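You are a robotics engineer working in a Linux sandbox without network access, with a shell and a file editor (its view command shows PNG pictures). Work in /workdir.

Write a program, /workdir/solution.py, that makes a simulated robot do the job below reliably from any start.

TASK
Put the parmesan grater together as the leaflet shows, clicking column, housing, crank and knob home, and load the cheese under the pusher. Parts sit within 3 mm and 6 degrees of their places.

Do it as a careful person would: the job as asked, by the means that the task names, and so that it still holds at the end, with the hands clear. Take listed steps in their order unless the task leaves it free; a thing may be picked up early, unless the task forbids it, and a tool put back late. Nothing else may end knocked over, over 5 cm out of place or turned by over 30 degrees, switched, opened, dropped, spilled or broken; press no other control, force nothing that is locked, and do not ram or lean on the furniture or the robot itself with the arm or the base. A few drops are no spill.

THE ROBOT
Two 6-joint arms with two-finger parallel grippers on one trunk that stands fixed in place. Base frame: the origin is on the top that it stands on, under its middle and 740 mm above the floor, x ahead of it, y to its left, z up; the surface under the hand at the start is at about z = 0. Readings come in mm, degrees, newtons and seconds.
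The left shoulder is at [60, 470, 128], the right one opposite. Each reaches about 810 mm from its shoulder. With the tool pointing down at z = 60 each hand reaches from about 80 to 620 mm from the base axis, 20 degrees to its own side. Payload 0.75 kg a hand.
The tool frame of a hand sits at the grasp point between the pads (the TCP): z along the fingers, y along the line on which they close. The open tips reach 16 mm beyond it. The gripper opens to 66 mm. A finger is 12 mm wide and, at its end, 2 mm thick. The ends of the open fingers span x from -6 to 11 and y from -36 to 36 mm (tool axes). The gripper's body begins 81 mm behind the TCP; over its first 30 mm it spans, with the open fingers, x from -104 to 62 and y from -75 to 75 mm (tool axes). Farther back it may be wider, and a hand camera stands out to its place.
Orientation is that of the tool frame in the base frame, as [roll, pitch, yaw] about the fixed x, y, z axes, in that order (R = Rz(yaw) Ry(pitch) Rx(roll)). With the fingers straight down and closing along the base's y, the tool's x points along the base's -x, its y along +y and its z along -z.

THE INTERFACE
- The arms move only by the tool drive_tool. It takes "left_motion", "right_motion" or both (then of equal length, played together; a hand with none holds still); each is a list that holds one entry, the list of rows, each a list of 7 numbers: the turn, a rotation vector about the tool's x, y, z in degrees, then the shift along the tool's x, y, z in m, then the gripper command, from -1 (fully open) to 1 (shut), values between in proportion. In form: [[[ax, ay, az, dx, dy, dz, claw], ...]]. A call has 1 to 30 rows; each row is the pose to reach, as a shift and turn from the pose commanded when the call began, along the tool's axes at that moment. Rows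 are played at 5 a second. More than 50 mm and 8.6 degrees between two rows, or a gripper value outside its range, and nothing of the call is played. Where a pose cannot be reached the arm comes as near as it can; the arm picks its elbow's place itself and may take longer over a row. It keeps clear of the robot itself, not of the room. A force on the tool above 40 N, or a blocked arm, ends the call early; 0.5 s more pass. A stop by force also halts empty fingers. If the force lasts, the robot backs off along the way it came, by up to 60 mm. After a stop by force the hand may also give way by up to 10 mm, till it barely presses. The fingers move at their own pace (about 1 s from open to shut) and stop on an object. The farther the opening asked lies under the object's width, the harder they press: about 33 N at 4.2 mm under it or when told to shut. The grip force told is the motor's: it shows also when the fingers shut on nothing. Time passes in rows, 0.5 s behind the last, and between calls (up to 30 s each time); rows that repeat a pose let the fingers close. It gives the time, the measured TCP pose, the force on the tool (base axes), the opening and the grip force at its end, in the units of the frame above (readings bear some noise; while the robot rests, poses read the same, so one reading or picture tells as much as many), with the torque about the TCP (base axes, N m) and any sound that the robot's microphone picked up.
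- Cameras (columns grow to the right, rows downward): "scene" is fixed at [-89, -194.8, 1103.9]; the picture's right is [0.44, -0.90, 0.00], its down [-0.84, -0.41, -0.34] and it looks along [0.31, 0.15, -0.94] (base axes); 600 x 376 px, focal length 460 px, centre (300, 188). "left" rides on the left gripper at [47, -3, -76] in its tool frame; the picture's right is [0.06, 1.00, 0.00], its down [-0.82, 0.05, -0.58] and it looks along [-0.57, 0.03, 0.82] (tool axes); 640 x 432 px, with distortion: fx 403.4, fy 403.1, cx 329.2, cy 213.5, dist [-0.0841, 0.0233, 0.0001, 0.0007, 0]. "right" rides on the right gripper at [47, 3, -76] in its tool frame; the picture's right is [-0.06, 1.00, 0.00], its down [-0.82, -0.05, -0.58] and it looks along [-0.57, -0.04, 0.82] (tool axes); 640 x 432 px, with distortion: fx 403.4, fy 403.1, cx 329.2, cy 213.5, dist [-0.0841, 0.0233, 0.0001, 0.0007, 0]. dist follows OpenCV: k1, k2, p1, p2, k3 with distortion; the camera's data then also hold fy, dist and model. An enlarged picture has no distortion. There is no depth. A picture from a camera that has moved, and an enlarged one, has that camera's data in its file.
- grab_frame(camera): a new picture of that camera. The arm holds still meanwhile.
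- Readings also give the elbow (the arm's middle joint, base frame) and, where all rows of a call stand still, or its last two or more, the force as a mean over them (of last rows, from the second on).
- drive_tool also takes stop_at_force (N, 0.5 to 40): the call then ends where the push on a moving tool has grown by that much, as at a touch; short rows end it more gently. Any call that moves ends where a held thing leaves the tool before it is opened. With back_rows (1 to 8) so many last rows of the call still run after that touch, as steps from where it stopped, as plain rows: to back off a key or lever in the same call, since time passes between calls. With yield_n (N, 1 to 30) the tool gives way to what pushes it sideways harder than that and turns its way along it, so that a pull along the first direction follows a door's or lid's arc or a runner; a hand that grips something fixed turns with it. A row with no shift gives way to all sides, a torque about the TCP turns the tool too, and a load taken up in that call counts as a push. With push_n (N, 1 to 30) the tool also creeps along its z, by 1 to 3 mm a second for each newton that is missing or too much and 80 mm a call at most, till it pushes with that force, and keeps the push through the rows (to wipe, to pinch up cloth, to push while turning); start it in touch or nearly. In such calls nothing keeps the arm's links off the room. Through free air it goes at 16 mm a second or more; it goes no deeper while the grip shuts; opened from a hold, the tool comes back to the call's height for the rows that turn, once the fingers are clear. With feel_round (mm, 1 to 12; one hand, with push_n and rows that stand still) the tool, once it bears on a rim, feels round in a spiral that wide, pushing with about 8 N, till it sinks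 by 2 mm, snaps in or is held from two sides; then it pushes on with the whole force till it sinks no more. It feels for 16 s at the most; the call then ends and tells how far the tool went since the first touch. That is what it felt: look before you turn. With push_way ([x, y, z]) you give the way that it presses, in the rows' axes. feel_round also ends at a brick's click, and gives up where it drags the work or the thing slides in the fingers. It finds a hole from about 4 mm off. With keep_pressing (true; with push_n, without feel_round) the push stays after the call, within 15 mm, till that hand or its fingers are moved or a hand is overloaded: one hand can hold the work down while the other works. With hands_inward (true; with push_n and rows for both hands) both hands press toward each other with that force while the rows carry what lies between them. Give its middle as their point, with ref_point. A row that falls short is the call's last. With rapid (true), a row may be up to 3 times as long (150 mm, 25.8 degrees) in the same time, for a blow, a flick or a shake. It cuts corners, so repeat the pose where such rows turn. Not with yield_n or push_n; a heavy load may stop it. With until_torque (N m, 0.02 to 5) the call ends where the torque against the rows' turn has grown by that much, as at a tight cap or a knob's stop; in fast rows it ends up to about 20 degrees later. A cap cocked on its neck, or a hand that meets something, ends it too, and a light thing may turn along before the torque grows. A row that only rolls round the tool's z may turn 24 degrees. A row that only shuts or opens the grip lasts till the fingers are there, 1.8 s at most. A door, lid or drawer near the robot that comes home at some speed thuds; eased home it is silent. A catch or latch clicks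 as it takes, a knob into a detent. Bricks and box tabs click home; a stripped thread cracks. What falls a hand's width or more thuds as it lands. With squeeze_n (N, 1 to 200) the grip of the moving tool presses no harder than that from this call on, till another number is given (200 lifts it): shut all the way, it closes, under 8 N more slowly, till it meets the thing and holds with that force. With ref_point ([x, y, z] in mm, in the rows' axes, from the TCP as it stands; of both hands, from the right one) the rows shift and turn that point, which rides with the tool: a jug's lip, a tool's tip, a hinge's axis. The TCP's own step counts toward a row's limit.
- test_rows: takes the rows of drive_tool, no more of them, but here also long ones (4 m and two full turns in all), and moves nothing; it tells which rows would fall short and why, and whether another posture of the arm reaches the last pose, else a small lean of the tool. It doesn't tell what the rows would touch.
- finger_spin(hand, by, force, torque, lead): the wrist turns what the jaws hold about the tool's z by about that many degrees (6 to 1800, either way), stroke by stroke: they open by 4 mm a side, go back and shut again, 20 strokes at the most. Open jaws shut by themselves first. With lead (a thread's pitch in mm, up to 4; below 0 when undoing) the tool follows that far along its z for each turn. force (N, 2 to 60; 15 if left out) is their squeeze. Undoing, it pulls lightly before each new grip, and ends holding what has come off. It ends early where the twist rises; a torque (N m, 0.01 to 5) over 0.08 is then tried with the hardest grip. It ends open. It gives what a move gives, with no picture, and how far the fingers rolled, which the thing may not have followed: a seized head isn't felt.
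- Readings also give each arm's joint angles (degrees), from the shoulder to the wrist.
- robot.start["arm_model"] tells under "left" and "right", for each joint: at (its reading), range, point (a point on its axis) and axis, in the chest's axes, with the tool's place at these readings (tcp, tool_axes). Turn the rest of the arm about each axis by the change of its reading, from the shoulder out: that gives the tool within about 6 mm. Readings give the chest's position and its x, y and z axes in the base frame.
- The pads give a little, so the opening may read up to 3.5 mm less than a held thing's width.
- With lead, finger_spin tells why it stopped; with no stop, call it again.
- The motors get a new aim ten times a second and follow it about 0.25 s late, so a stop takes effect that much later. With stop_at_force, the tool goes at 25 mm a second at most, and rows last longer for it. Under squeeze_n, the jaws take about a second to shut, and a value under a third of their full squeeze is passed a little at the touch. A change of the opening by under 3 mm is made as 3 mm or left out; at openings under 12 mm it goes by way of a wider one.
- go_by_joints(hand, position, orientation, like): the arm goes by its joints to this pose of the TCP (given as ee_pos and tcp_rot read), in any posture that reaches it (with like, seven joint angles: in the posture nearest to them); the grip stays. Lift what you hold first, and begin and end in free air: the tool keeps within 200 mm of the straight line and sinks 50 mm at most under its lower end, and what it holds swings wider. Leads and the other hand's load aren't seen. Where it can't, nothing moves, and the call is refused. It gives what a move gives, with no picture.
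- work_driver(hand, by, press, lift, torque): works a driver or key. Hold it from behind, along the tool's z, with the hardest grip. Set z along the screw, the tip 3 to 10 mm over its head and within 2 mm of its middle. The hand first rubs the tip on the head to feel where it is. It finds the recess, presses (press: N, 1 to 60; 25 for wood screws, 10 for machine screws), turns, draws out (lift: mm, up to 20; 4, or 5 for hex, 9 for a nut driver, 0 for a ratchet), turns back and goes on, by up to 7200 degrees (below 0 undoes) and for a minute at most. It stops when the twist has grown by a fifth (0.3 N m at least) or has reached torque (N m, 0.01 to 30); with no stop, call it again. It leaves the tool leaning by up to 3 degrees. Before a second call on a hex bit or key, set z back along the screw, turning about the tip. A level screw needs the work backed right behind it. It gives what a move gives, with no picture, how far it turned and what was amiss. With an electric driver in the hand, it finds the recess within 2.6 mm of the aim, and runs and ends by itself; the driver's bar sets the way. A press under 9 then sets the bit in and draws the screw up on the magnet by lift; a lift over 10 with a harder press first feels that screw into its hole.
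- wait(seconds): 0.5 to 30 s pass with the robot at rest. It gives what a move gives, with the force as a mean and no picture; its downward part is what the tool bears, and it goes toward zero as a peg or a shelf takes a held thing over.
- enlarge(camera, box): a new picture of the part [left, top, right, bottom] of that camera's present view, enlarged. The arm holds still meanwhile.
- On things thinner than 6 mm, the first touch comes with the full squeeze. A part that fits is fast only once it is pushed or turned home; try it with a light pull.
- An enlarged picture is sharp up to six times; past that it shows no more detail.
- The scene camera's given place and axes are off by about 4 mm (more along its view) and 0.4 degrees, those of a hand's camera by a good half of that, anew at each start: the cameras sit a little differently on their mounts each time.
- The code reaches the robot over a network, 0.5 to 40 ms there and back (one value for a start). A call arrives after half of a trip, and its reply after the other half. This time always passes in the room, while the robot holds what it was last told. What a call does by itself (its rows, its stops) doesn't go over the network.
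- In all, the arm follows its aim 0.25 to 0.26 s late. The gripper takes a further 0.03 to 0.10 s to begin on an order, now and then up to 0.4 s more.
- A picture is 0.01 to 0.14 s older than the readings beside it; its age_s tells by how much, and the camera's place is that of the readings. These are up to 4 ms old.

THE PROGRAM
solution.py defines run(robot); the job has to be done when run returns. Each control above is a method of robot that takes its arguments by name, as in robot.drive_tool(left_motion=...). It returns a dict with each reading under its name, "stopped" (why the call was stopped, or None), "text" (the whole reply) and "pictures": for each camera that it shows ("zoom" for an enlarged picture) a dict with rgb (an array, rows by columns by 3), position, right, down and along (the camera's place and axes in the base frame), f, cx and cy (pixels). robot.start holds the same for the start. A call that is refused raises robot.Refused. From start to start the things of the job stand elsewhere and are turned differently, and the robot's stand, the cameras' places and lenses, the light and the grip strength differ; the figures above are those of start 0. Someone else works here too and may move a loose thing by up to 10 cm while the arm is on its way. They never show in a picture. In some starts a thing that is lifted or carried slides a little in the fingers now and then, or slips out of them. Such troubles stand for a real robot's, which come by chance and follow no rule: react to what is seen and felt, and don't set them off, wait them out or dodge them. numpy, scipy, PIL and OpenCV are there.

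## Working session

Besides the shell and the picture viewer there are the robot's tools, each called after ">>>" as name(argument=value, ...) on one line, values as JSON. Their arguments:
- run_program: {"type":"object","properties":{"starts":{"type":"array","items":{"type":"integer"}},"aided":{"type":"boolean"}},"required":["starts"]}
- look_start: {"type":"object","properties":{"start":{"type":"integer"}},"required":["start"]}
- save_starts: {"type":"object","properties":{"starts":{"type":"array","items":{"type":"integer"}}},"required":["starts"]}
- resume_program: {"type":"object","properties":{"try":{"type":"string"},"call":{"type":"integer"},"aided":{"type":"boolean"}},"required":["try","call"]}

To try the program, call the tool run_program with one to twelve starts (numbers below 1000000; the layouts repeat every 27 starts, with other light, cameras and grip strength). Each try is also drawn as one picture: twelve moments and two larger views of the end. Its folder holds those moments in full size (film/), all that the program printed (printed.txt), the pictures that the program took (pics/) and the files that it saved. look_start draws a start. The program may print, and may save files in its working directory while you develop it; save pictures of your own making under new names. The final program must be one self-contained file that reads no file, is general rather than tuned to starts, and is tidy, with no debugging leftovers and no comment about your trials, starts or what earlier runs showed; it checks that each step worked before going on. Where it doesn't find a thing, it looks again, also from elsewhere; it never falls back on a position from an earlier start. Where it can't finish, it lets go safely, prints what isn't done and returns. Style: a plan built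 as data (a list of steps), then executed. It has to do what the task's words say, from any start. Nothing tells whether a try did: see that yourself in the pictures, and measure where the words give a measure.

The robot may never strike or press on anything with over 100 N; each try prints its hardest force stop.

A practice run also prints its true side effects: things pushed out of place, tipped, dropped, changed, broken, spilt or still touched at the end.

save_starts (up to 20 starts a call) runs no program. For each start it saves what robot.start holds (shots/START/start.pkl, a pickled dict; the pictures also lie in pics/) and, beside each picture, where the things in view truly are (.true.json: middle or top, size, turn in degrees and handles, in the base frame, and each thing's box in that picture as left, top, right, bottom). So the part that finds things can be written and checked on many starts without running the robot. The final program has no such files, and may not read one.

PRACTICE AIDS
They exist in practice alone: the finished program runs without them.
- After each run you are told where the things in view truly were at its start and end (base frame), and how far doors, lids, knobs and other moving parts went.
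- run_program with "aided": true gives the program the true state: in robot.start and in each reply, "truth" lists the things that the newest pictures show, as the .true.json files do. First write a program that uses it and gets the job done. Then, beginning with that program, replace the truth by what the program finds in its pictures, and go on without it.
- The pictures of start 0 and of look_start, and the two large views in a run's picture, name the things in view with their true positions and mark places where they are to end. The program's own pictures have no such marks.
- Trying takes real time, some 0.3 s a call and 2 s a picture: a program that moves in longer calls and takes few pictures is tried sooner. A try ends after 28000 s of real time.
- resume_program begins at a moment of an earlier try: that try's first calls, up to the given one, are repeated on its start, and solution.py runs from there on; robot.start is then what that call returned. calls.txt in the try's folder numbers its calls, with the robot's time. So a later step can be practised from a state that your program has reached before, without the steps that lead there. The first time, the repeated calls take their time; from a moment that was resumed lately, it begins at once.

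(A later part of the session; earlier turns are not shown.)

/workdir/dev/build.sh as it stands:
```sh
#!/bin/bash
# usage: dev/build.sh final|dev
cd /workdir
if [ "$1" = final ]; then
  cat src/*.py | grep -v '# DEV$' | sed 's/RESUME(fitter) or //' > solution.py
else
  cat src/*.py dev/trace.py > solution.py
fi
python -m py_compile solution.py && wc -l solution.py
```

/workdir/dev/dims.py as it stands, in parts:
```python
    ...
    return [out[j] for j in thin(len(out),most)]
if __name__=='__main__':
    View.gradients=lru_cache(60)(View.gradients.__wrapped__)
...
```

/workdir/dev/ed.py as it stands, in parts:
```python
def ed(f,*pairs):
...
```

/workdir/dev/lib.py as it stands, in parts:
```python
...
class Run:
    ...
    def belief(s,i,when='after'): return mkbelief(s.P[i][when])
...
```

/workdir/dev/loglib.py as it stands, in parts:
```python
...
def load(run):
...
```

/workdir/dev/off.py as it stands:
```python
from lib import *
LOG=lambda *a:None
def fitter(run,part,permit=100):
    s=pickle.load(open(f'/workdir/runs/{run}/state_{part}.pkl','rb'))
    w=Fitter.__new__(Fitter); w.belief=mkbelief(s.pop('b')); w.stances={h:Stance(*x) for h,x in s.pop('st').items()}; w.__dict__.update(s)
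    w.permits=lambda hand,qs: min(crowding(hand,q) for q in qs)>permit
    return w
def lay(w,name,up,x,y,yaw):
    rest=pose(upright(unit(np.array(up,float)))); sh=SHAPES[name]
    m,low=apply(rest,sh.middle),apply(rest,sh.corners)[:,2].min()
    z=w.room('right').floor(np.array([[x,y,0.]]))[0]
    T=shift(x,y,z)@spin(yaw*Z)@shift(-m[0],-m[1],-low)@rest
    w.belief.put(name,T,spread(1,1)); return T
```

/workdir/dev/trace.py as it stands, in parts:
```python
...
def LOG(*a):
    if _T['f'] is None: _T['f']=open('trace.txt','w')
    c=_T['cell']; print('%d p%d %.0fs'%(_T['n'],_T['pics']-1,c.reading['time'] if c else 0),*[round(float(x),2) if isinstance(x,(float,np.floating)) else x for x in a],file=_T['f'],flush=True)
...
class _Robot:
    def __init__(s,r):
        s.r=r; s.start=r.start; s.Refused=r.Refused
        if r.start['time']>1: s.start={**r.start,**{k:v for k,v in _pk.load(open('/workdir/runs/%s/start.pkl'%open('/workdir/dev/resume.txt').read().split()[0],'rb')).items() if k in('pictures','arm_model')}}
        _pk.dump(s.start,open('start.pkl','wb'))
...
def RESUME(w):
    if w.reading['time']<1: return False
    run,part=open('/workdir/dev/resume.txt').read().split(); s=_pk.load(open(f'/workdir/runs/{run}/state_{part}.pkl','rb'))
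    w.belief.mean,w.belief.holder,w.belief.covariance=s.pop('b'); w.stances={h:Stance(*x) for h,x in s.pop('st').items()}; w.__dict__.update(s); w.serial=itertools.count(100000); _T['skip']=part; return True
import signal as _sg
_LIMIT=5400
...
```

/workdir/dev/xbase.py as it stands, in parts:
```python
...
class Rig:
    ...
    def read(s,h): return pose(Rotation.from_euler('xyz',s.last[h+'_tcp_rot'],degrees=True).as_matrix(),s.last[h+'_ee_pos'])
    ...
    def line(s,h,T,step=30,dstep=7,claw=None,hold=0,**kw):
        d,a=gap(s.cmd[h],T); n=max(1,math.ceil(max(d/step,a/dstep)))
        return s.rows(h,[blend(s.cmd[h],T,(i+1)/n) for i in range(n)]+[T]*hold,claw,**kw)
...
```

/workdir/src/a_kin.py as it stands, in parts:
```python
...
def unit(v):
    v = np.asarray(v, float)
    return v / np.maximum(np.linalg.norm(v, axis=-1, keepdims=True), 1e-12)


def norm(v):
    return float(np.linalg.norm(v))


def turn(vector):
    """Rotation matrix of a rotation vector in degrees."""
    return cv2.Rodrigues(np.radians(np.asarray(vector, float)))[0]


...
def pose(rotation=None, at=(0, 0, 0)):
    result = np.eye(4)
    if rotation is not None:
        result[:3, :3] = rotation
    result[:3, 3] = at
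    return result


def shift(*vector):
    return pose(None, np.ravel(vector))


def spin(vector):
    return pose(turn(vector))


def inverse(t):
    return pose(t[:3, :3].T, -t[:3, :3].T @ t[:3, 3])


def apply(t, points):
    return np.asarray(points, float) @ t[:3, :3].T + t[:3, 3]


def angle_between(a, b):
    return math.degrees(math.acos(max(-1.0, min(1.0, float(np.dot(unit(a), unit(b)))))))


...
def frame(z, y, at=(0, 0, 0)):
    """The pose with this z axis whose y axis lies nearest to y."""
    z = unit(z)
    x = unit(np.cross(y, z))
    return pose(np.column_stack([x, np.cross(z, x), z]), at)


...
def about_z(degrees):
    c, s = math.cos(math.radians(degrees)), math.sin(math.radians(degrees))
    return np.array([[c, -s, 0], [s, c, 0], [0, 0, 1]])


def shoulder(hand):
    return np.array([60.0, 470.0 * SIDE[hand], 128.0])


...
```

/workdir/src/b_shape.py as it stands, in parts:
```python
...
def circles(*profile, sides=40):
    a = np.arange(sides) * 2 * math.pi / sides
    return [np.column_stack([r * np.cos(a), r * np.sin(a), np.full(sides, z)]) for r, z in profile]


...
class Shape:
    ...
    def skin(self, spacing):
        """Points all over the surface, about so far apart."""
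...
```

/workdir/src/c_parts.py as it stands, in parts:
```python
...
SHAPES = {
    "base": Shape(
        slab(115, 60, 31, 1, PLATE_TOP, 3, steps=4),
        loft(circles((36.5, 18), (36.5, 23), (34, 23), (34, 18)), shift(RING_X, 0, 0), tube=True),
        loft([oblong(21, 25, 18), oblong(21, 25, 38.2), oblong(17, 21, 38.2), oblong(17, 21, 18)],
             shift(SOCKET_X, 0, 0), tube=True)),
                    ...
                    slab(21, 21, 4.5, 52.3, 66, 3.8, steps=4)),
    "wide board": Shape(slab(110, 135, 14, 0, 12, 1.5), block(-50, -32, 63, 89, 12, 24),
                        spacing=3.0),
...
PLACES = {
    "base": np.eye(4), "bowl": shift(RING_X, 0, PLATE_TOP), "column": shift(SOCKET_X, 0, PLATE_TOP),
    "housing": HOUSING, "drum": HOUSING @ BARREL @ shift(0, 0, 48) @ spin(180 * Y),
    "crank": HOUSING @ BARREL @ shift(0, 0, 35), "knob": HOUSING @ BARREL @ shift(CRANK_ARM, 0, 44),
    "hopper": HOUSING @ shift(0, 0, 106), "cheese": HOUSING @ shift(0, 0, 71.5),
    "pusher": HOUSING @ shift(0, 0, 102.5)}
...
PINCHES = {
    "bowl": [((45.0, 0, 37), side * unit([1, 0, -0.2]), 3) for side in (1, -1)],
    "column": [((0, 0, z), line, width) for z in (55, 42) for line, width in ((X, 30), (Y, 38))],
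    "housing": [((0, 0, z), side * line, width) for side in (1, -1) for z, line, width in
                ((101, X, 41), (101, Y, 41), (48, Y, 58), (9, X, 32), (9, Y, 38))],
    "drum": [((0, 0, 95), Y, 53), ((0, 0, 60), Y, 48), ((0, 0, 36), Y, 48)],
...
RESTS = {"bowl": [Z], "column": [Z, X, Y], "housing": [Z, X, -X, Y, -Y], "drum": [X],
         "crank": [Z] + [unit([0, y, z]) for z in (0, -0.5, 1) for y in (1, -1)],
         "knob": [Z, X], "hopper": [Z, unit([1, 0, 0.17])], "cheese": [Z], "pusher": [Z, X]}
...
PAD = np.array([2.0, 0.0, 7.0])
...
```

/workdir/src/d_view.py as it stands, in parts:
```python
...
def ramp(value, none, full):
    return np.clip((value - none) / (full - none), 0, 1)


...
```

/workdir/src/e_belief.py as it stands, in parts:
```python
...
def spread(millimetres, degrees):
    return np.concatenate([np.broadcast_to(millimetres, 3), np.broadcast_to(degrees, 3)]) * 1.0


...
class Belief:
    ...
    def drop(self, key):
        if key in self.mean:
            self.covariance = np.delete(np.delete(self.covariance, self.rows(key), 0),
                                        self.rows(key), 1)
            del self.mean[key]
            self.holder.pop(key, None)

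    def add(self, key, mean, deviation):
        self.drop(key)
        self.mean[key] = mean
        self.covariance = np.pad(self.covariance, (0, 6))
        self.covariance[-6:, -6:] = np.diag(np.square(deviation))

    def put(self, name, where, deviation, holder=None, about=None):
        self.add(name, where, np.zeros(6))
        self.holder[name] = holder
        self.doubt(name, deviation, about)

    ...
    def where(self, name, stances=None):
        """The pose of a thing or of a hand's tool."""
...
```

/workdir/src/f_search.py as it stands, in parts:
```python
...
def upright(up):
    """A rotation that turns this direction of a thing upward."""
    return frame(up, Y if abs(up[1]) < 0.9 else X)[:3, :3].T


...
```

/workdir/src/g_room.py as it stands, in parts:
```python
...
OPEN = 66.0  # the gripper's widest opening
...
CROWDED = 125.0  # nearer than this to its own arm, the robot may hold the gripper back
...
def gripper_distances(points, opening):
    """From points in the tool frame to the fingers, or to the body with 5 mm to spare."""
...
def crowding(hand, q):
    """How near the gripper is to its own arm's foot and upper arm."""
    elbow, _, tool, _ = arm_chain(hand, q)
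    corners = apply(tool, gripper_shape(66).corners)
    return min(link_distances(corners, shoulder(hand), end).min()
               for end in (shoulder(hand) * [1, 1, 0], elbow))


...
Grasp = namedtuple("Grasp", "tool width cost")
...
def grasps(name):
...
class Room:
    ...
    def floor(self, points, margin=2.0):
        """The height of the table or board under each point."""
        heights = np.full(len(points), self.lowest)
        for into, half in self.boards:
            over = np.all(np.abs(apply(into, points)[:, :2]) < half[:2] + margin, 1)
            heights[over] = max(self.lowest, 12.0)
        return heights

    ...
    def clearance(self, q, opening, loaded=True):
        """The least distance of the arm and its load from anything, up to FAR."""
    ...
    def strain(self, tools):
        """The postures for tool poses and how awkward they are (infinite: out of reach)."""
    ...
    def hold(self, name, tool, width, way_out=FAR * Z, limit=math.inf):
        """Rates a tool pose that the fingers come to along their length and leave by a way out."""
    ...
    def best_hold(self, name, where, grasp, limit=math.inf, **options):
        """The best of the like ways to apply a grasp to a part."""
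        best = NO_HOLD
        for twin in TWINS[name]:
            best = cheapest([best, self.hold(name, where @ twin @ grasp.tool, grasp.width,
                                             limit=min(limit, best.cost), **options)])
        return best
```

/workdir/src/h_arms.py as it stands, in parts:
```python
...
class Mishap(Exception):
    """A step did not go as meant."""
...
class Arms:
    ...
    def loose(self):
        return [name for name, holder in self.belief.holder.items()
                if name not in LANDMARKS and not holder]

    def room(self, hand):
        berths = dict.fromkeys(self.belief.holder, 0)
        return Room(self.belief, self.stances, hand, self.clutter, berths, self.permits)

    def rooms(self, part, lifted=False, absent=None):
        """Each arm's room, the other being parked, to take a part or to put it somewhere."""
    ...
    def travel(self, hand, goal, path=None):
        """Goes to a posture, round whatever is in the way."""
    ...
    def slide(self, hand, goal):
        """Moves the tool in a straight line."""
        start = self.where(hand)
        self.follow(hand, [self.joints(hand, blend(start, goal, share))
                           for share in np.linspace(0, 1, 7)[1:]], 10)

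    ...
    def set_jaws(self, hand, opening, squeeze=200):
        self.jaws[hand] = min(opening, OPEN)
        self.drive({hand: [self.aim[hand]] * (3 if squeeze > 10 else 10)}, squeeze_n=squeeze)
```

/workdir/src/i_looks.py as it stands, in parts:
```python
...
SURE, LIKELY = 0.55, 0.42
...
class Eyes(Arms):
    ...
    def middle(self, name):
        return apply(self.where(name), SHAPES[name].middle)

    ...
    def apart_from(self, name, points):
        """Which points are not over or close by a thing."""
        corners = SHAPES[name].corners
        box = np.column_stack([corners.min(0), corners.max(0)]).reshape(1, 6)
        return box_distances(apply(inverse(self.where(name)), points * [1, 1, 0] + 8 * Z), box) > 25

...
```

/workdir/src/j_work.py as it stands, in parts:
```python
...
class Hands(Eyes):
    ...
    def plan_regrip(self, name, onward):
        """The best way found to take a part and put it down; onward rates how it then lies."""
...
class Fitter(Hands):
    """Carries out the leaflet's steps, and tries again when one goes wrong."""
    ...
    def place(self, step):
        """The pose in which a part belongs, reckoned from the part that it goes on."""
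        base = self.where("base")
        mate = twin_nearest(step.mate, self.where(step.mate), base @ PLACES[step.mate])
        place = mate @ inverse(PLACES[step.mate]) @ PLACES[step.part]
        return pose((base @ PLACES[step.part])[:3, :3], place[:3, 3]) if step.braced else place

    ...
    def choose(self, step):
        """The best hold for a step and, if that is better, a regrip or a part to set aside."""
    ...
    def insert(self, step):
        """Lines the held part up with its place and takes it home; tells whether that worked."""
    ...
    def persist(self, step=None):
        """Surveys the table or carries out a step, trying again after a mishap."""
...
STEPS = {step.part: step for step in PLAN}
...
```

```bash
cd /workdir && cat > /tmp/o1.py <<'E'
import sys; sys.path.insert(0,'/workdir/dev')
from off import *
w=fitter('021_start55','crank')
for n in ('wide board','hopper','pusher','knob'): w.belief.mean[n]=shift(60,0,0)@w.belief.mean[n]
x=about_z(128)@X; T=pose(np.column_stack([x,-Z,np.cross(x,-Z)]))@spin(3.7*Z)
m=apply(T,SHAPES['crank'].middle); low=apply(T,SHAPES['crank'].corners)[:,2].min()
T=shift(181-m[0],-339-m[1],-low)@T; print(T)
w.belief.put('crank',T,spread(1,1))
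w.clutter=w.clutter[w.apart_from('crank',w.clutter)]
r=w.rooms('crank')['right']
for g in grasps('crank'):
    tool=T@g.tool
    if tool[2,2]>-0.2: continue
    tools=[tool,tool@shift(0,0,-22),tool@shift(0,0,-45),shift(20*Z)@tool,shift(40*Z)@tool]
    qs,s=r.strain(tools)
    if s==math.inf: 
        if abs(tool[2,1])<.3: print(g.tool[:3,2],g.tool[:3,1],'unreach')
        continue
    cl=min(r.clearance(q,g.width+13,False) for q in qs)
    if cl>-3: print(g.tool[:3,2],g.tool[:3,1],round(s,1),round(cl,1),round(crowding('right',qs[0])),qs[0].round(),r.best_hold('crank',T,g).cost)
t=time.time(); h,p,o=w.choose(STEPS['crank']); print(h.cost,p and p.cost,o,time.time()-t)
E
timeout 300 python /tmp/o1.py; grep -n "def upright" -A8 src/*.py; grep -n "def rests\|def attitudes\|stable" src/*.py
```

```text
[[  -0.61    0.04   -0.79  209.46]
 [   0.79   -0.05   -0.62 -353.49]
 [  -0.06   -1.      0.     12.98]
 [   0.      0.      0.      1.  ]]
[ 0.    0.26 -0.97] [-1.  0. -0.] unreach
[ 0.    0.26 -0.97] [ 1. -0.  0.] unreach
[ 0.    0.5  -0.87] [-1.  0. -0.] unreach
[ 0.    0.5  -0.87] [ 1. -0.  0.] unreach
[ 0.    0.71 -0.71] [-1.  0.  0.] unreach
[ 0.    0.71 -0.71] [ 1. -0.  0.] unreach
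[ 0.    0.87 -0.5 ] [-1.  0. -0.] unreach
inf None pusher 2.4126851558685303
src/f_search.py:16:def upright(up):
src/f_search.py-17-    """A rotation that turns this direction of a thing upward."""
src/f_search.py-18-    return frame(up, Y if abs(up[1]) < 0.9 else X)[:3, :3].T
src/f_search.py-19-
src/f_search.py-20-
src/f_search.py-21-def guesses(belief, views, name, region, count):
src/f_search.py-22-    """Random resting poses that put the thing where the views show its colour."""
src/f_search.py-23-    shape = SHAPES[name]
src/f_search.py-24-    mark, colour, slack = MARKS.get(name, (shape.middle, COLOURS[name], 0))
```

```bash
cd /workdir && sed -i 's/if cl>-3: print/if abs(tool[2,1])<.3: print/' /tmp/o1.py && timeout 300 python /tmp/o1.py; sed -n 1,60p src/f_search.py
```

```text
[[  -0.61    0.04   -0.79  209.46]
 [   0.79   -0.05   -0.62 -353.49]
 [  -0.06   -1.      0.     12.98]
 [   0.      0.      0.      1.  ]]
[ 0.    0.26 -0.97] [-1.  0. -0.] unreach
[ 0.    0.26 -0.97] [ 1. -0.  0.] unreach
[ 0.    0.5  -0.87] [-1.  0. -0.] unreach
[ 0.    0.5  -0.87] [ 1. -0.  0.] unreach
[ 0.    0.71 -0.71] [-1.  0.  0.] unreach
[ 0.    0.71 -0.71] [ 1. -0.  0.] unreach
[ 0.    0.87 -0.5 ] [-1.  0. -0.] unreach
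[ 0.    0.87 -0.5 ] [ 1. -0.  0.] 6.5 -111.0 59 [ 46. -40. 173. -21.  20.  28.] inf
[ 0.    0.97 -0.26] [-1.  0.  0.] 4.9 -51.6 22 [  43.  -30.  164.   -8.   34. -166.] inf
[ 0.    0.97 -0.26] [ 1. -0.  0.] 2.6 -46.6 81 [ 43. -29. 163.  -8.  33.  14.] inf
[ 0.  1. -0.] [-1.  0.  0.] 6.0 -13.0 52 [  42.  -19.  154.   -4.   47. -171.] inf
inf None pusher 2.3604366779327393


# ----------------------------------------------------------------------------------------------
# Finding a thing in pictures, wherever and however it lies
# ----------------------------------------------------------------------------------------------
TABLE = np.array([[20.0, -640.0], [700.0, 640.0]])
# Where a thing's colour is sure to show, if not at its middle: point, colour, slack in mm.
MARKS = {"drum": ((0, 0, 93), "green", 22), "crank": ((0, 0, 10), "black", 0),
         "hopper": ((0, 0, 16), "red", 22), "housing": ((0, 0, 59), "pale", 10),
         "leaflet": ((0, -75, 30), "pale", 20), "wide board": ((0, 0, 6), "wood", 50),
         "small board": ((0, 0, 6), "wood", 50), "cheese": ((0, 0, 15.5), "yellow", 8)}
# Its own directions that point up in the ways that a thing can rest.
UPS = np.array([Z, Z, Z, Z, X, -X, Y, -Y, -Z])


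def upright(up):
    """A rotation that turns this direction of a thing upward."""
    return frame(up, Y if abs(up[1]) < 0.9 else X)[:3, :3].T


def guesses(belief, views, name, region, count):
    """Random resting poses that put the thing where the views show its colour."""
    shape = SHAPES[name]
    mark, colour, slack = MARKS.get(name, (shape.middle, COLOURS[name], 0))
    yaws = Rotation.from_euler("z", RANDOM.uniform(0, 360, (1800, 1)), degrees=True).as_matrix()
    if name in LANDMARKS:
        turns, step, heights = yaws, 10.0, [mark[2]]
    else:
        turns = yaws @ np.array([upright(up) for up in UPS])[np.arange(1800) % len(UPS)]
        turns = np.vstack([turns, Rotation.random(1200, RANDOM).as_matrix()])
        step = min(7.0, shape.radius / 5)
        heights = np.arange(8, min(shape.radius + 28, 90), step)
    grid = np.stack(np.meshgrid(*(np.arange(a, b, step) for a, b in region.T), heights), -1)
    grid = np.float32(grid.reshape(-1, 3))
    votes, voters = np.zeros(len(grid)), np.zeros(len(grid))
    for view in views:
        camera = belief.camera(view)
        scale = view.f / max(camera[2, 3], 150)
        paint = cv2.blur(view.colour(colour) * view.free, (int(6 * scale) + 1,) * 2)
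        nearby = cv2.blur(view.colour(colour), (int(3 * shape.radius * scale),) * 2)
        paint = cv2.dilate(paint, np.ones((int(2 * slack * scale) + 1,) * 2, np.uint8))
        cells = view.cells(*apply(inverse(camera), grid).T)
        free = view.free.ravel()[cells]
        votes += (free * ramp(paint.ravel()[cells], 20.0, 60.0)
                  * ramp(nearby.ravel()[cells], 120.0, 60.0))
        voters += free
    odds = (votes / (voters + 0.25)) ** 8
    if odds.max() < 0.003:
        return np.zeros((0, 4, 4), np.float32)
    spots = grid[RANDOM.choice(len(grid), 4 * count, p=odds / odds.sum())]
    choice = RANDOM.integers(len(turns), size=len(spots))
    lowest = spots[:, 2] + (turns[:, 2] @ (shape.corners - mark).T).min(1)[choice]
    keep = np.flatnonzero((lowest > -4) & (lowest < 24))[:count]
    poses = np.tile(np.eye(4, dtype=np.float32), (len(keep), 1, 1))
    poses[:, :3, :3] = turns[choice[keep]]
    poses[:, :3, 3] = spots[keep] - poses[:, :3, :3] @ mark
    poses[:, :2, 3] += RANDOM.uniform(-step / 2, step / 2, (len(keep), 2))
    return poses
```

```bash
cd /workdir && cat > dev/falls.py <<'E'
# falls.py part n [seed]: ideal simulation of fetch for fallen parts
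import sys; sys.path.insert(0,'/workdir/dev')
from off import *
from scipy.spatial import ConvexHull
ATT={'bowl':[Z],'column':[X,Y,-Z],'housing':[X,-X,Y,-Y,-Z],'drum':[X,-Z],'crank':[Y,-Y,Y,-Y,-Z,Z],'knob':[X,-Z,Z],'hopper':[X,-Z,Z],'cheese':[Z],'pusher':[X,-Z,Z]}
def settle(name,up):
    h=ConvexHull(SHAPES[name].corners); n=-h.equations[:,:3]; com=SHAPES[name].skin(2.5).mean(0)
    d=-(h.equations[:,:3]@com+h.equations[:,3]); ok=n@up>0.93
    return n[ok][d[ok].argmin()] if ok.any() else up
def sim(w,name,rounds=8):
    step=STEPS[name]; hist=[]
    for _ in range(rounds):
        h,p,o=w.choose(step)
        if o:
            pts=np.array([w.middle(name),w.place(step)[:3,3]])[:,:2]
            p=w.plan_regrip(o,lambda there,limit:4*(1-there[2,2])+20*ramp(np.linalg.norm(pts-there[:2,3],axis=1).min(),190,100))
            hist.append('aside:'+o+('' if p.hold else '!'))
            if p.hold: w.belief.put(o,p.tool@inverse(p.hold.tool)@w.where(o),spread(1,1))
        elif p:
            T=p.tool@inverse(p.hold.tool)@w.where(name); up=settle(name,T[2,:3]); v=T[:3,:3]@up; m=apply(T,SHAPES[name].middle)
            T=shift(m)@spin(angle_between(v,Z)*unit(np.cross(v,Z)))@shift(-m)@T
            T=shift(0,0,w.room('right').floor(m[None])[0]-apply(T,SHAPES[name].corners)[:,2].min())@T
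            hist.append('%s%.0f/%.0f%s'%(p.hold.hand[0],p.hold.width,p.cost,T[2,:3].round().astype(int))); w.belief.put(name,T,spread(1,1))
        elif h.hand: return True,hist+['%s%.0f/%.1f'%(h.hand[0],h.width,h.cost)]
        else: return False,hist+['none']
    return False,hist
if __name__=='__main__':
  runs=[os.path.basename(os.path.dirname(f)) for f in sorted(glob.glob('/workdir/runs/021*/state_pusher.pkl'))]
  for name in sys.argv[1].split(','):
    rng=np.random.default_rng(int(sys.argv[3]) if len(sys.argv)>3 else 0); res={}; t0=time.time()
    for i in range(int(sys.argv[2])):
        run=runs[i%len(runs)]; w=fitter(run,name); up0=ATT[name][rng.integers(len(ATT[name]))]; up=settle(name,up0); a,b=w.middle(name),w.place(STEPS[name])[:3,3]
        r=w.rooms(name,True)['right']
        for _ in range(500):
            p=a+(b-a)*np.clip(rng.uniform(-.5,1.2),0,1)+rng.normal(size=3)*45
            T=lay(w,name,up,p[0],p[1],rng.uniform(0,360)); pts=apply(T,SHAPES[name].skin(5.0))
            near=np.linalg.norm(r.points-w.middle(name),axis=1)<150
            if np.ptp(r.floor(pts))==0 and (not near.any() or (np.linalg.norm(pts[:,None]-r.points[near],axis=2)-np.where(r.radii[near]==10,0,r.radii[near])).min()>3): break
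        m=w.middle(name); ok,hist=sim(w,name); res.setdefault(str(up0+0),[]).append((ok,len(hist)))
        if not ok or len(hist)>4: print(name,i,run[-2:],up0+0,m.round(),'base',(m-w.middle('base'))[:2].round(),ok,' '.join(hist),flush=True)
    print('==',name,{k:'%d/%d %.1f'%(sum(o for o,_ in v),len(v),np.mean([n for _,n in v])) for k,v in res.items()},round(time.time()-t0),flush=True)
E
(timeout 560 python dev/falls.py crank,column,drum,bowl 36 > /tmp/f1.txt 2>&1 &) ; timeout 560 python dev/falls.py housing,pusher,hopper,cheese,knob 24 > /tmp/f2.txt 2>&1; cat /tmp/f1.txt /tmp/f2.txt
```

```text
crank 2 59 [ 0.  0. -1.] [ 194. -128.   11.] base [-101. -107.] False none
crank 3 60 [0. 1. 0.] [ 229. -160.   11.] base [ -83. -148.] False none
crank 6 68 [ 0. -1.  0.] [ 141. -193.   11.] base [-145. -324.] True r26/10[ 0 -1  1] r26/8[ 0 -1  1] r26/8[ 0 -1  1] r26/8[ 0 -1  1] r26/10.4
crank 10 58 [ 0.  0. -1.] [ 236. -174.   23.] base [ -89. -239.] False aside:pusher aside:knob! aside:knob! aside:knob! aside:knob! aside:knob! aside:knob! aside:knob!
crank 12 60 [ 0. -1.  0.] [ 197. -314.   23.] base [-115. -303.] False aside:pusher none
crank 13 63 [ 0.  0. -1.] [ 135. -355.   11.] base [-154. -324.] False aside:pusher none
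crank 14 64 [ 0. -1.  0.] [ 247. -147.   23.] base [ -78. -228.] False r26/10[ 0 -1  1] r26/9[ 0 -1  1] r26/8[ 0 -1  1] r26/8[ 0 -1  1] r26/8[ 0 -1  1] r26/8[ 0 -1  1] r26/8[ 0 -1  1] r26/8[ 0 -1  1]
crank 15 68 [ 0. -1.  0.] [ 141. -238.   11.] base [-145. -369.] False r26/10[ 0 -1  1] r26/8[ 0 -1  1] r26/8[ 0 -1  1] r26/8[ 0 -1  1] r26/8[ 0 -1  1] r26/8[ 0 -1  1] r26/9[ 0 -1  1] r26/8[ 0 -1  1]
crank 17 77 [0. 1. 0.] [ 134. -254.   11.] base [-144. -336.] False aside:pusher none
crank 18 55 [ 0.  0. -1.] [ 279. -346.   23.] base [   8. -322.] False aside:hopper aside:pusher none
crank 20 59 [ 0.  0. -1.] [ 228. -231.   23.] base [ -67. -210.] False aside:knob none
crank 21 60 [0. 1. 0.] [ 142. -340.   11.] base [-170. -329.] False aside:pusher none
crank 22 63 [ 0.  0. -1.] [ 147. -345.   11.] base [-143. -313.] False aside:pusher none
crank 24 68 [ 0.  0. -1.] [ 145. -107.   11.] base [-141. -238.] False none
crank 25 70 [ 0.  0. -1.] [ 242. -223.   23.] base [ -67. -216.] False aside:knob none
crank 30 60 [ 0. -1.  0.] [ 160. -325.   11.] base [-152. -314.] False aside:pusher none
crank 32 64 [ 0.  0. -1.] [ 240. -163.   23.] base [ -84. -243.] False aside:knob aside:pusher none
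crank 33 68 [ 0. -1.  0.] [195.   6.  11.] base [ -91. -125.] False none
crank 35 77 [0. 1. 0.] [  62. -312.   11.] base [-215. -394.] False aside:pusher none
== crank {'[0. 0. 1.]': '6/6 1.2', '[ 0. -1.  0.]': '7/12 2.7', '[ 0.  0. -1.]': '0/9 2.7', '[0. 1. 0.]': '5/9 1.9'} 263
column 8 77 [0. 1. 0.] [203. -38.  19.] base [ -74. -119.] False none
== column {'[ 0.  0. -1.]': '12/12 2.0', '[0. 1. 0.]': '8/9 1.3', '[1. 0. 0.]': '15/15 1.5'} 141
housing 1 58 [ 0. -1.  0.] [ 574. -112.   28.] base [ 251. -176.] False aside:pusher none
housing 17 77 [-1.  0.  0.] [ 626. -119.   34.] base [ 349. -200.] False none
== housing {'[ 0.  0. -1.]': '5/5 2.0', '[ 0. -1.  0.]': '5/6 1.7', '[-1.  0.  0.]': '6/7 1.9', '[1. 0. 0.]': '5/5 1.4', '[0. 1. 0.]': '1/1 1.0'} 232
== pusher {'[0. 0. 1.]': '10/10 1.0', '[ 0.  0. -1.]': '6/6 2.0', '[1. 0. 0.]': '8/8 1.2'} 42
== hopper {'[0. 0. 1.]': '10/10 1.0', '[ 0.  0. -1.]': '7/7 2.0', '[1. 0. 0.]': '7/7 1.0'} 57
== cheese {'[0. 0. 1.]': '24/24 1.0'} 203
```

```bash
cd /workdir && cat /tmp/f1.txt | tail -4; cat dev/ed.py; cp -r src /tmp/src_023; cat > /tmp/e.py <<'E'
import sys; sys.path.insert(0,'/workdir/dev')
from ed import ed
ed('c','''              for a, z in ((-40, 14.5), (0, 14.5), (40, 14.5), (90, 18.5))]
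    + [((30, 0, 8), side * Y, 15) for side in (1, -1)],''','''              for a, z in ((-40, 14.5), (0, 14.5), (40, 14.5), (90, 19.2))]
    + [((30, y, z), side * line, width) for side in (1, -1) for y, z, line, width in
       ((0, 8, Y, 15), (0, 1.5, Y, 15), (3, 4.2, Z, 8.3), (-3, 4.2, Z, 8.3))],''',
'''for z in (0, -0.5, 1) for y in (1, -1)],''','''for z in (0, -1, 1.2) for y in (1, -1)],''')
ed('g','''        way = turn(tilt * line) @ (line[2] * line - Z)''','''        way = turn(tilt * line) @ (line[2] * line - Z if abs(line[2]) < 1 else X)''')
E
python /tmp/e.py; python - <<'E'
s=open('/workdir/dev/falls.py').read()
a=s.index('def settle'); b=s.index('def sim')
s=s[:a]+'''def settle(name,up):
    c=SHAPES[name].corners-SHAPES[name].skin(2.5).mean(0); up=unit(up); ring=circles((0.012,0),sides=60)[0]
    for _ in range(400):
        cand=np.vstack([up,unit(up+ring@upright(up))]); i=(c@cand.T).min(0).argmax()
        if i==0: break
        up=cand[i]
    return up
'''+s[b:]
open('/workdir/dev/falls.py','w').write(s)
E
(timeout 500 python dev/falls.py crank 36 > /tmp/f1.txt 2>&1 &) ; timeout 500 python dev/falls.py knob,drum,bowl 12 > /tmp/f2.txt 2>&1; cat /tmp/f1.txt /tmp/f2.txt
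```

```text
crank 35 77 [0. 1. 0.] [  62. -312.   11.] base [-215. -394.] False aside:pusher none
== crank {'[0. 0. 1.]': '6/6 1.2', '[ 0. -1.  0.]': '7/12 2.7', '[ 0.  0. -1.]': '0/9 2.7', '[0. 1. 0.]': '5/9 1.9'} 263
column 8 77 [0. 1. 0.] [203. -38.  19.] base [ -74. -119.] False none
== column {'[ 0.  0. -1.]': '12/12 2.0', '[0. 1. 0.]': '8/9 1.3', '[1. 0. 0.]': '15/15 1.5'} 141
def ed(f,*pairs):
    import glob
    f=glob.glob(f'/workdir/src/{f}_*.py')[0] if len(f)==1 else f
    s=open(f).read()
    for a,b in zip(pairs[::2],pairs[1::2]):
        if isinstance(a,tuple):
            assert s.count(a[0])==1,(f,a[0],s.count(a[0])); i=s.index(a[0]); j=s.index(a[1],i+len(a[0])) if a[1] else len(s); s=s[:i]+b+s[j:]
        else:
            assert s.count(a)==1,(f,a,s.count(a)); s=s.replace(a,b)
    open(f,'w').write(s)
crank 13 63 [ 0.  0. -1.] [ 135. -355.   11.] base [-154. -324.] False aside:pusher none
crank 21 60 [0. 1. 0.] [ 142. -340.   11.] base [-170. -329.] False aside:pusher r8/10[0 1 0] r8/9[0 1 0] r8/9[0 1 0] r8/9[0 1 0] r8/9[0 1 0] r8/9[0 1 0] r8/9[0 1 0]
crank 32 64 [ 0.  0. -1.] [ 240. -163.   23.] base [ -84. -243.] True r15/40[ 0 -1  0] r8/9[ 0 -1  0] r8/10[ 0 -1  0] r26/9[0 0 1] r26/5.6
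crank 33 68 [ 0. -1.  0.] [195.   6.  11.] base [ -91. -125.] True r8/33[ 0 -1  0] r8/32[ 0 -1  0] r8/32[ 0 -1  0] l8/32[ 0 -1  0] r26/10[0 0 1] r26/4.3
crank 35 77 [0. 1. 0.] [  62. -312.   11.] base [-215. -394.] True r8/35[0 1 0] r8/32[0 1 0] r8/32[0 1 0] r26/10[0 0 1] r26/3.4
== crank {'[0. 0. 1.]': '6/6 1.2', '[ 0. -1.  0.]': '12/12 1.8', '[ 0.  0. -1.]': '8/9 2.9', '[0. 1. 0.]': '8/9 3.1'} 330
knob 6 68 [1. 0. 0.] [314. -11.  12.] base [  29. -143.] False none
knob 8 77 [1. 0. 0.] [ 403. -218.   24.] base [ 126. -300.] False r24/12[1 0 0] r24/12[1 0 0] r24/12[1 0 0] r24/12[1 0 0] r24/12[1 0 0] r24/12[1 0 0] r24/12[1 0 0] r24/12[1 0 0]
knob 10 58 [1. 0. 0.] [177. -17.  12.] base [-148.  -81.] False l23/39[1 0 0] r24/37[1 0 0] r24/37[1 0 0] r24/37[1 0 0] l24/37[1 0 0] r24/37[1 0 0] r24/37[1 0 0] r24/37[1 0 0]
== knob {'[0. 0. 1.]': '3/3 1.0', '[ 0.  0. -1.]': '4/4 2.5', '[1. 0. 0.]': '2/5 4.0'} 249
== drum {'[ 0.  0. -1.]': '7/7 2.0', '[1. 0. 0.]': '5/5 1.0'} 133
== bowl {'[0. 0. 1.]': '12/12 1.0'} 30
```

```bash
cd /workdir && cat > /tmp/e.py <<'E'
import sys; sys.path.insert(0,'/workdir/dev')
from ed import ed
ed('j','''                    if up @ tool[:3, 2] < -0.2 and abs(up @ tool[:3, 1]) < 0.75:
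                        doubt = hold.cost + 6 * abs(up @ tool[:3, 1]) + 2 * up @ tool[:3, 2] - up[2]
''','''                    _, roll, rise = up @ tool[:3, :3]
                    if rise < -0.2 and abs(roll) < 0.75:
                        doubt = hold.cost + 6 * abs(roll) + 2 * rise - 6 * up[2]
''',
'''        plan = self.plan_regrip(name, lambda there, limit: min(
            best_hold(there, min(limit, 20), True).cost, 30 - 8 * there[2, 2]))
''','''
        def onward(there, limit):
            """A part that cannot be fitted yet is best upright, or with its top toward the arm."""
            toward = unit((shoulder(step.hands[0]) - there[:3, 3]) * [1, 1, 0])
            unready = 27 - there[:3, 2] @ (5 * Z + 4 * toward)
            unsteady = 4 * (1 - there[2, :3] @ RESTS[name][0])
            return min(best_hold(there, min(limit, 20), True).cost, unready) + unsteady

        plan = self.plan_regrip(name, onward)
''')
E
python /tmp/e.py
(timeout 550 python dev/falls.py crank 36 > /tmp/f1.txt 2>&1 &) ; timeout 550 python dev/falls.py knob 24 > /tmp/f2.txt 2>&1; cat /tmp/f1.txt /tmp/f2.txt
```

```text
crank 13 63 [ 0.  0. -1.] [ 135. -355.   11.] base [-154. -324.] False aside:pusher none
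crank 17 77 [0. 1. 0.] [ 134. -254.   11.] base [-144. -336.] False r8/29[0 1 0] r8/29[0 1 0] r8/29[0 1 0] r8/29[0 1 0] r8/29[0 1 0] r8/29[0 1 0] r8/29[0 1 0] r8/30[0 1 0]
crank 18 55 [ 0.  0. -1.] [ 279. -346.   23.] base [   8. -322.] False r15/39[0 1 0] r8/30[0 1 0] r8/29[0 1 0] r8/29[0 1 0] r8/29[0 1 0] r8/29[0 1 0] r8/29[0 1 0] r8/29[0 1 0]
crank 35 77 [0. 1. 0.] [  62. -312.   11.] base [-215. -394.] False r8/32[0 1 0] r8/29[0 1 0] r8/29[0 1 0] r8/29[0 1 0] r8/30[0 1 0] r8/29[0 1 0] r8/29[0 1 0] r8/29[0 1 0]
== crank {'[0. 0. 1.]': '6/6 1.2', '[ 0. -1.  0.]': '12/12 1.5', '[ 0.  0. -1.]': '7/9 3.2', '[0. 1. 0.]': '7/9 3.4'} 366
knob 6 68 [1. 0. 0.] [314. -11.  12.] base [  29. -143.] False none
knob 8 77 [1. 0. 0.] [ 403. -218.   24.] base [ 126. -300.] False r24/16[1 0 0] r24/16[1 0 0] r24/16[1 0 0] r24/16[1 0 0] r24/16[1 0 0] r24/16[1 0 0] r24/16[1 0 0] r24/16[1 0 0]
knob 10 58 [1. 0. 0.] [177. -17.  12.] base [-148.  -81.] False l23/36[1 0 0] l24/34[1 0 0] l24/34[1 0 0] l24/34[1 0 0] r24/34[1 0 0] r24/34[1 0 0] l24/34[1 0 0] r24/34[1 0 0]
knob 17 77 [1. 0. 0.] [ 226. -213.   24.] base [ -51. -295.] False r24/16[1 0 0] r24/16[1 0 0] r24/16[1 0 0] r24/16[1 0 0] r24/16[1 0 0] r24/16[1 0 0] r24/16[1 0 0] r24/16[1 0 0]
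== knob {'[0. 0. 1.]': '9/9 1.2', '[ 0.  0. -1.]': '7/7 2.3', '[1. 0. 0.]': '4/8 4.0'} 543
```

```bash
cd /workdir && cat > /tmp/o2.py <<'E'
import sys; sys.path.insert(0,'/workdir/dev')
from falls import *
for name,up0,run in (('knob',X,'021_start77'),('crank',Y,'021_start77')):
    w=fitter(run,name); up=settle(name,up0); print(name,up)
    for n in w.loose():
        if n!=name: w.belief.drop(n)
    for yaw in range(0,360,45):
        T=lay(w,name,up,300,-280,yaw); r=w.rooms(name)['right']; out=[]
        for g in grasps(name):
            h=r.best_hold(name,T,g,12.0)
            if h.hand and (name=='knob' or g.width==26): out.append('%d:%+d/%.0f'%(g.width,round(math.degrees(math.asin(-g.tool[2,2]))),h.cost))
        print(T[:2,2].round(1),' '.join(out))
    # put-down upright
    for g in grasps(name):
        a=math.degrees(math.asin(-g.tool[2,2]))
        if -20<a<65 and (name=='knob' or (g.width==26 and abs(g.tool[0,1])>.9 and g.tool[1,2]<0)):
            r=w.rooms(name,True)['right']; res=[]
            for rest in RESTS[name]:
                if rest[2]>.5: res.append(min(r.best_hold(name,lay(w,name,rest,300,-280,yaw),g).cost for yaw in range(0,360,30 if name=='crank' else 360)))
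            print(g.width,round(a),g.tool[:3,1],np.round(res,1))
E
timeout 500 python /tmp/o2.py
```

```text
knob [ 1.   -0.09  0.03]
[-1.  0.] 24:+0/5 24:+0/5 23:+0/8 23:+0/7
[-0.7 -0.7] 24:+0/5 23:+0/7
[-0. -1.] 24:+0/5 24:+0/5 23:+0/8 23:+0/7
[ 0.7 -0.7] 24:+0/5 24:+0/5 23:+0/8 23:+0/7
[ 1. -0.] 24:+0/5 24:+0/5 23:+0/8 23:+0/7
[0.7 0.7] 24:+0/5 24:+0/5 23:+0/8 23:+0/7
[0. 1.] 24:+0/5 24:+0/5 23:+0/8 23:+0/7
[-0.7  0.7] 24:+0/5 24:+0/5 23:+0/8 23:+0/7
24 60 [0. 1. 0.] [0.5]
24 60 [0. 1. 0.] [0.5]
24 45 [0. 1. 0.] [0.6]
24 45 [0. 1. 0.] [0.6]
24 30 [0. 1. 0.] [0.8]
24 30 [0. 1. 0.] [inf]
23 60 [0. 1. 0.] [6.1]
23 60 [0. 1. 0.] [3.8]
24 15 [0. 1. 0.] [inf]
24 15 [0. 1. 0.] [inf]
23 45 [0. 1. 0.] [5.3]
23 45 [0. 1. 0.] [3.2]
23 30 [0. 1. 0.] [3.]
23 30 [0. 1. 0.] [inf]
24 0 [0. 1. 0.] [inf]
24 0 [0. 1. 0.] [inf]
23 15 [0. 1. 0.] [inf]
23 15 [0. 1. 0.] [inf]
24 -15 [0. 1. 0.] [inf]
24 -15 [0. 1. 0.] [inf]
23 0 [0. 1. 0.] [inf]
23 0 [0. 1. 0.] [inf]
23 -15 [0. 1. 0.] [inf]
23 -15 [0. 1. 0.] [inf]
crank [-0.06  1.    0.  ]
[1. 0.] 26:+30/5 26:+15/4 26:+15/4
[0.7 0.7] 26:+30/5 26:+15/7 26:+15/4
[-0.  1.] 26:+30/5 26:+15/4 26:+15/4
[-0.7  0.7] 26:+30/5 26:+15/4 26:+15/4
[-1. -0.] 26:+30/6 26:+15/5 26:+15/4
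[-0.7 -0.7] 26:+15/5 26:+15/6
[ 0. -1.] 26:+15/4 26:+15/4
[ 0.7 -0.7] 26:+15/4 26:+15/4
26 60 [-1.  0.  0.] [0.7 0.4 inf]
26 60 [ 1. -0. -0.] [0.7 0.4 inf]
26 45 [-1.  0.  0.] [0.8 0.4 inf]
26 45 [ 1. -0.  0.] [0.8 0.4 inf]
26 30 [-1.  0.  0.] [inf 0.4 inf]
26 30 [ 1. -0. -0.] [1.6 0.5 inf]
26 15 [-1.  0.  0.] [inf 0.5 inf]
26 15 [ 1. -0.  0.] [inf 0.6 inf]
26 0 [-1.  0.  0.] [inf 0.8 inf]
26 0 [ 1. -0.  0.] [inf 0.7 inf]
```

```bash
cd /workdir && cat > /tmp/e.py <<'E'
import sys; sys.path.insert(0,'/workdir/dev')
from ed import ed
ed('c','''    + [((30, y, z), side * line, width) for side in (1, -1) for y, z, line, width in
       ((0, 8, Y, 15), (0, 1.5, Y, 15), (3, 4.2, Z, 8.3), (-3, 4.2, Z, 8.3))],''','''    + [((30, 0, z), side * line, width) for side in (1, -1)
       for z, line, width in ((8, Y, 15), (1.5, Y, 15), (4.2, Z, 8.3))],''',
'''# A part's own directions that may point up''','''# How far short of its axis a slim part may also be pinched from the side, to clear the table.
SHALLOW = {"crank": 4.0, "knob": 4.5}
# A part's own directions that may point up''')
ed('g',('''        tool = frame(way, line, centre) @ shift(-PAD)''','''    return sorted(result'''),'''        unusual = min(norm(np.subtract(centre, PINCHES[name][0][0])) / 12, 2.5)
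        for short in [0, SHALLOW[name]] if name in SHALLOW and abs(way[2]) < 0.9 else [0]:
            tool = frame(way, line, centre - short * unit(way * [1, 1, 0])) @ shift(-PAD)
            skin = apply(inverse(tool), SHAPES[name].skin(2.5))
            if gripper_distances(skin, width + 4).min() > -0.5:
                result.append(Grasp(tool, width, 0.5 * (tilt / 45) ** 2 + unusual + short / 2))
''')
E
python /tmp/e.py; timeout 500 python /tmp/o2.py | grep -v '^2[346] ' | cut -c1-220
```

```text
knob [ 1.   -0.09  0.03]
[-1.  0.] 24:+0/5 24:+0/5 24:+60/3 24:+45/2 24:+45/2 23:+0/8 23:+0/7 24:+30/1 24:+30/2 23:+60/3 24:+15/1 24:+15/1 23:+45/2 23:+45/2 23:+30/2 23:+30/2 24:+0/1 24:+0/1 23:+15/1 23:+15/1 24:-15/1 24:-15/1 23:+0/1 23:+0/1 24
[-0.7 -0.7] 24:+0/5 24:+45/5 23:+0/7 24:+30/4 24:+30/4 24:+15/2 24:+15/2 23:+45/6 23:+30/4 23:+30/5 24:+0/1 24:+0/1 23:+15/2 23:+15/2 24:-15/2 24:-15/1 23:+0/1 23:+0/1 24:-30/3 24:-30/1 23:-15/2 23:-15/1 24:-45/3 23:-30/
[-0. -1.] 24:+0/5 24:+0/5 24:+45/2 23:+0/8 23:+0/7 24:+30/2 24:+15/1 24:+15/1 23:+45/2 23:+30/2 23:+30/2 24:+0/1 24:+0/1 23:+15/1 23:+15/1 24:-15/1 24:-15/1 23:+0/1 23:+0/1 24:-30/2 24:-30/1 23:-15/1 23:-15/1 24:-45/2 23
[ 0.7 -0.7] 24:+0/5 24:+0/5 24:+45/2 23:+0/8 23:+0/7 24:+30/1 24:+30/2 23:+60/4 24:+15/1 24:+15/1 23:+45/2 23:+30/1 23:+30/2 24:+0/1 24:+0/1 23:+15/1 23:+15/1 24:-15/1 24:-15/1 23:+0/1 23:+0/1 24:-30/2 24:-30/1 23:-15/1 
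[ 1. -0.] 24:+0/5 24:+0/5 24:+60/3 24:+45/1 24:+45/3 23:+0/8 23:+0/7 24:+30/1 24:+30/2 23:+60/4 24:+15/1 24:+15/1 23:+45/2 23:+45/3 23:+30/1 23:+30/2 24:+0/1 24:+0/1 23:+15/1 23:+15/1 24:-15/2 24:-15/2 23:+0/1 23:+0/1 24
[0.7 0.7] 24:+0/5 24:+0/5 24:+60/4 24:+45/3 23:+0/8 23:+0/7 24:+30/1 24:+30/3 23:+60/4 24:+15/1 24:+15/2 23:+45/3 23:+30/1 23:+30/3 24:+0/1 24:+0/1 23:+15/1 23:+15/2 24:-15/2 24:-15/2 23:+0/1 23:+0/1 24:-30/5 24:-30/4 23
[0. 1.] 24:+0/5 24:+0/5 24:+60/2 24:+45/1 24:+45/2 23:+0/8 23:+0/7 24:+30/1 24:+30/2 23:+60/2 24:+15/1 24:+15/1 23:+45/2 23:+45/2 23:+30/1 23:+30/2 24:+0/1 24:+0/1 23:+15/1 23:+15/1 24:-15/1 24:-15/1 23:+0/1 23:+0/1 24:-
[-0.7  0.7] 24:+0/5 24:+0/5 24:+60/2 24:+45/1 24:+45/2 23:+0/8 23:+0/7 24:+30/1 24:+30/2 23:+60/2 24:+15/1 24:+15/1 23:+45/2 23:+45/2 23:+30/1 23:+30/2 24:+0/1 24:+0/1 23:+15/1 23:+15/1 24:-15/1 24:-15/1 23:+0/1 23:+0/1 
crank [-0.06  1.    0.  ]
[1. 0.] 26:+30/5 26:+15/4 26:+15/4 26:+60/6 26:+45/5 26:+45/6 26:+30/2 26:+30/3 26:+15/2 26:+15/2 26:+0/4 26:+0/3
[0.7 0.7] 26:+30/5 26:+15/7 26:+15/4 26:+45/6 26:+30/3 26:+15/5 26:+15/2 26:+0/6 26:+0/3
[-0.  1.] 26:+30/5 26:+15/4 26:+15/4 26:+60/6 26:+45/5 26:+45/6 26:+30/2 26:+30/3 26:+15/2 26:+15/2 26:+0/4 26:+0/3
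[-0.7  0.7] 26:+30/5 26:+15/4 26:+15/4 26:+60/6 26:+45/5 26:+45/6 26:+30/2 26:+30/3 26:+15/2 26:+15/2 26:+0/4 26:+0/3
[-1. -0.] 26:+30/6 26:+15/5 26:+15/4 26:+60/6 26:+45/5 26:+45/7 26:+30/3 26:+30/4 26:+15/2 26:+15/2 26:+0/4 26:+0/3
[-0.7 -0.7] 26:+15/5 26:+15/6 26:+15/2 26:+15/4 26:+0/4 26:+0/6
[ 0. -1.] 26:+15/4 26:+15/4 26:+45/5 26:+30/2 26:+15/2 26:+15/2 26:+0/4 26:+0/3
[ 0.7 -0.7] 26:+15/4 26:+15/4 26:+45/5 26:+30/2 26:+15/2 26:+15/2 26:+0/4 26:+0/3
```

```bash
cd /workdir && sed -i 's/if not ok or len(hist)>4: print/if not ok or len(hist)>2: print/' dev/falls.py; (timeout 560 python dev/falls.py crank 36 > /tmp/f1.txt 2>&1 &) ; timeout 560 python dev/falls.py knob 24 > /tmp/f2.txt 2>&1; cat /tmp/f1.txt /tmp/f2.txt
```

```text
crank 13 63 [ 0.  0. -1.] [ 135. -355.   11.] base [-154. -324.] False aside:pusher none
crank 17 77 [0. 1. 0.] [ 134. -254.   11.] base [-144. -336.] True r8/29[0 1 0] r26/9[0 0 1] r26/3.7
crank 21 60 [0. 1. 0.] [ 142. -340.   11.] base [-170. -329.] True aside:pusher r8/14[0 1 0] r26/8[0 0 1] r26/4.1
crank 22 63 [ 0.  0. -1.] [ 147. -345.   11.] base [-143. -313.] True r15/40[ 0 -1  0] r8/14[ 0 -1  0] r26/9.3
crank 24 68 [ 0.  0. -1.] [ 145. -107.   11.] base [-141. -238.] True r15/38[ 0 -1  0] r26/9[0 0 1] r26/4.2
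crank 32 64 [ 0.  0. -1.] [ 240. -163.   23.] base [ -84. -243.] True r15/39[0 1 0] r8/29[0 1 0] r8/29[0 1 0] r26/14[0 0 1] r26/4.8
crank 33 68 [ 0. -1.  0.] [195.   6.  11.] base [ -91. -125.] True l8/30[ 0 -1  0] r26/9[0 0 1] r26/4.2
knob 1 58 [ 0.  0. -1.] [ 56. -86.  16.] base [-269. -150.] True r23/31[ 0 -1  0] aside:pusher r24/10[ 0 -1  0] r24/4.7
knob 5 64 [ 0.  0. -1.] [395. -44.  16.] base [  70. -123.] True l23/30[ 0 -1  0] l23/29[ 0 -1  0] aside:pusher r23/10.3
knob 14 64 [1. 0. 0.] [ 378. -229.   24.] base [  52. -308.] True r23/32[1 0 0] aside:pusher r24/6.0
== knob {'[0. 0. 1.]': '9/9 1.2', '[ 0.  0. -1.]': '7/7 2.6', '[1. 0. 0.]': '8/8 1.5'} 406
```

>>> save_starts(starts=[130])

```text
shots/130: start.pkl, pics/000_scene.true.json, pics/000_right.true.json, pics/000_left.true.json
```

```bash
cd /workdir && cat /tmp/f1.txt | tail -2; sed -n 236,275p runs/024_start130/calls.txt | tr '\n' ';'; cat dev/resume.txt; cp shots/130/start.pkl runs/024_start130/start.pkl; python - <<'E'
import sys; sys.path.insert(0,'/workdir/dev')
from ed import ed
ed('/workdir/dev/trace.py',"""split(); s=_pk.load(open(f'/workdir/runs/{run}/state_{part}.pkl','rb'))
""","""split()
    if part[0]=='+':
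        names=list(STEPS)[:list(STEPS).index(part[1:])]; f=w.find
        def _f(n,*a,**k):
            if n in names: return 0
            r=f(n,*a,**k)
            if n=='base' and r>LIKELY:
                for m in names: w.belief.put(m,PLACES[m],spread(1,1),'base'); w.done.add(m)
            return r
        w.find=_f; w.persist(); del w.find; return True
    s=_pk.load(open(f'/workdir/runs/{run}/state_{part}.pkl','rb'))
""",
"import signal as _sg","""import os as _os
_R=np.random.default_rng(); _DROP=set()
if _os.path.exists('/workdir/dev/drops.txt'): _DROP={l.split()[0] for l in open('/workdir/dev/drops.txt') if _R.uniform()<float(l.split()[1])}
_bring=Fitter.bring
def _drop(s,step):
    if step.part not in _DROP: return _bring(s,step)
    _DROP.discard(step.part); h=s.hand; room=s.room(h); T=s.where(h); way=(s.place(step)[:3,3]-T[:3,3])*[1,1,0]
    for _ in range(300):
        G=pose(about_z(_R.uniform(-30,30))@turn(_R.uniform(0,60)*about_z(_R.uniform(0,360))@X*(step.part not in('bowl','drum')))@T[:3,:3],T[:3,3]+way*max(0,_R.uniform(-.3,.6))+_R.uniform(-10,30)*Z)
        (q,),c=room.strain([G])
        if c<2.5 and room.clearance(q,OPEN)>15 and crowding(h,q)>CROWDED: s.travel(h,q); break
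    LOG('DROP',step.part,s.middle(step.part).round()); print('test drop',step.part)
    s.set_jaws(h,OPEN); s.slide(h,shift(30*Z)@s.where(h)); s.set_jaws(h,0.0); raise Mishap('dropped for the test')
Fitter.bring=_drop
import signal as _sg""")
E
echo "024_start130 +crank" > dev/resume.txt; rm -f dev/drops.txt; dev/build.sh dev
```

```text
crank 35 77 [0. 1. 0.] [  62. -312.   11.] base [-215. -394.] True r8/33[0 1 0] r8/29[0 1 0] r8/29[0 1 0] r8/29[0 1 0] r8/29[0 1 0] r8/29[0 1 0] r26/9[0 0 1] r26/3.9
== crank {'[0. 0. 1.]': '6/6 1.2', '[ 0. -1.  0.]': '12/12 1.6', '[ 0.  0. -1.]': '8/9 2.6', '[0. 1. 0.]': '9/9 2.7'} 423
236 389.0 s test_rows;237 393.9 s drive_tool;238 393.9 s grab_frame;239 395.5 s drive_tool;240 395.5 s grab_frame;241 396.9 s drive_tool;242 396.9 s grab_frame;243 398.4 s drive_tool;244 400.2 s drive_tool;245 400.2 s grab_frame;246 406.8 s drive_tool;247 410.3 s drive_tool;248 410.3 s grab_frame;249 410.6 s enlarge;250 412.1 s drive_tool;251 413.1 s drive_tool;252 413.1 s grab_frame;253 413.4 s enlarge;254 414.5 s drive_tool;255 415.4 s drive_tool;256 415.4 s grab_frame;257 416.7 s drive_tool;258 417.6 s drive_tool;259 418.5 s drive_tool;260 419.4 s drive_tool;261 420.4 s drive_tool;262 421.3 s drive_tool;263 422.2 s drive_tool;264 423.1 s drive_tool;265 424.0 s drive_tool;266 424.9 s drive_tool;267 425.8 s drive_tool;268 426.8 s drive_tool;269 427.7 s drive_tool;270 428.6 s drive_tool;271 429.5 s drive_tool;272 430.4 s drive_tool;273 431.4 s drive_tool;274 432.3 s drive_tool;275 433.2 s drive_tool;2622 solution.pycat: dev/resume.txt: No such file or directory
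```

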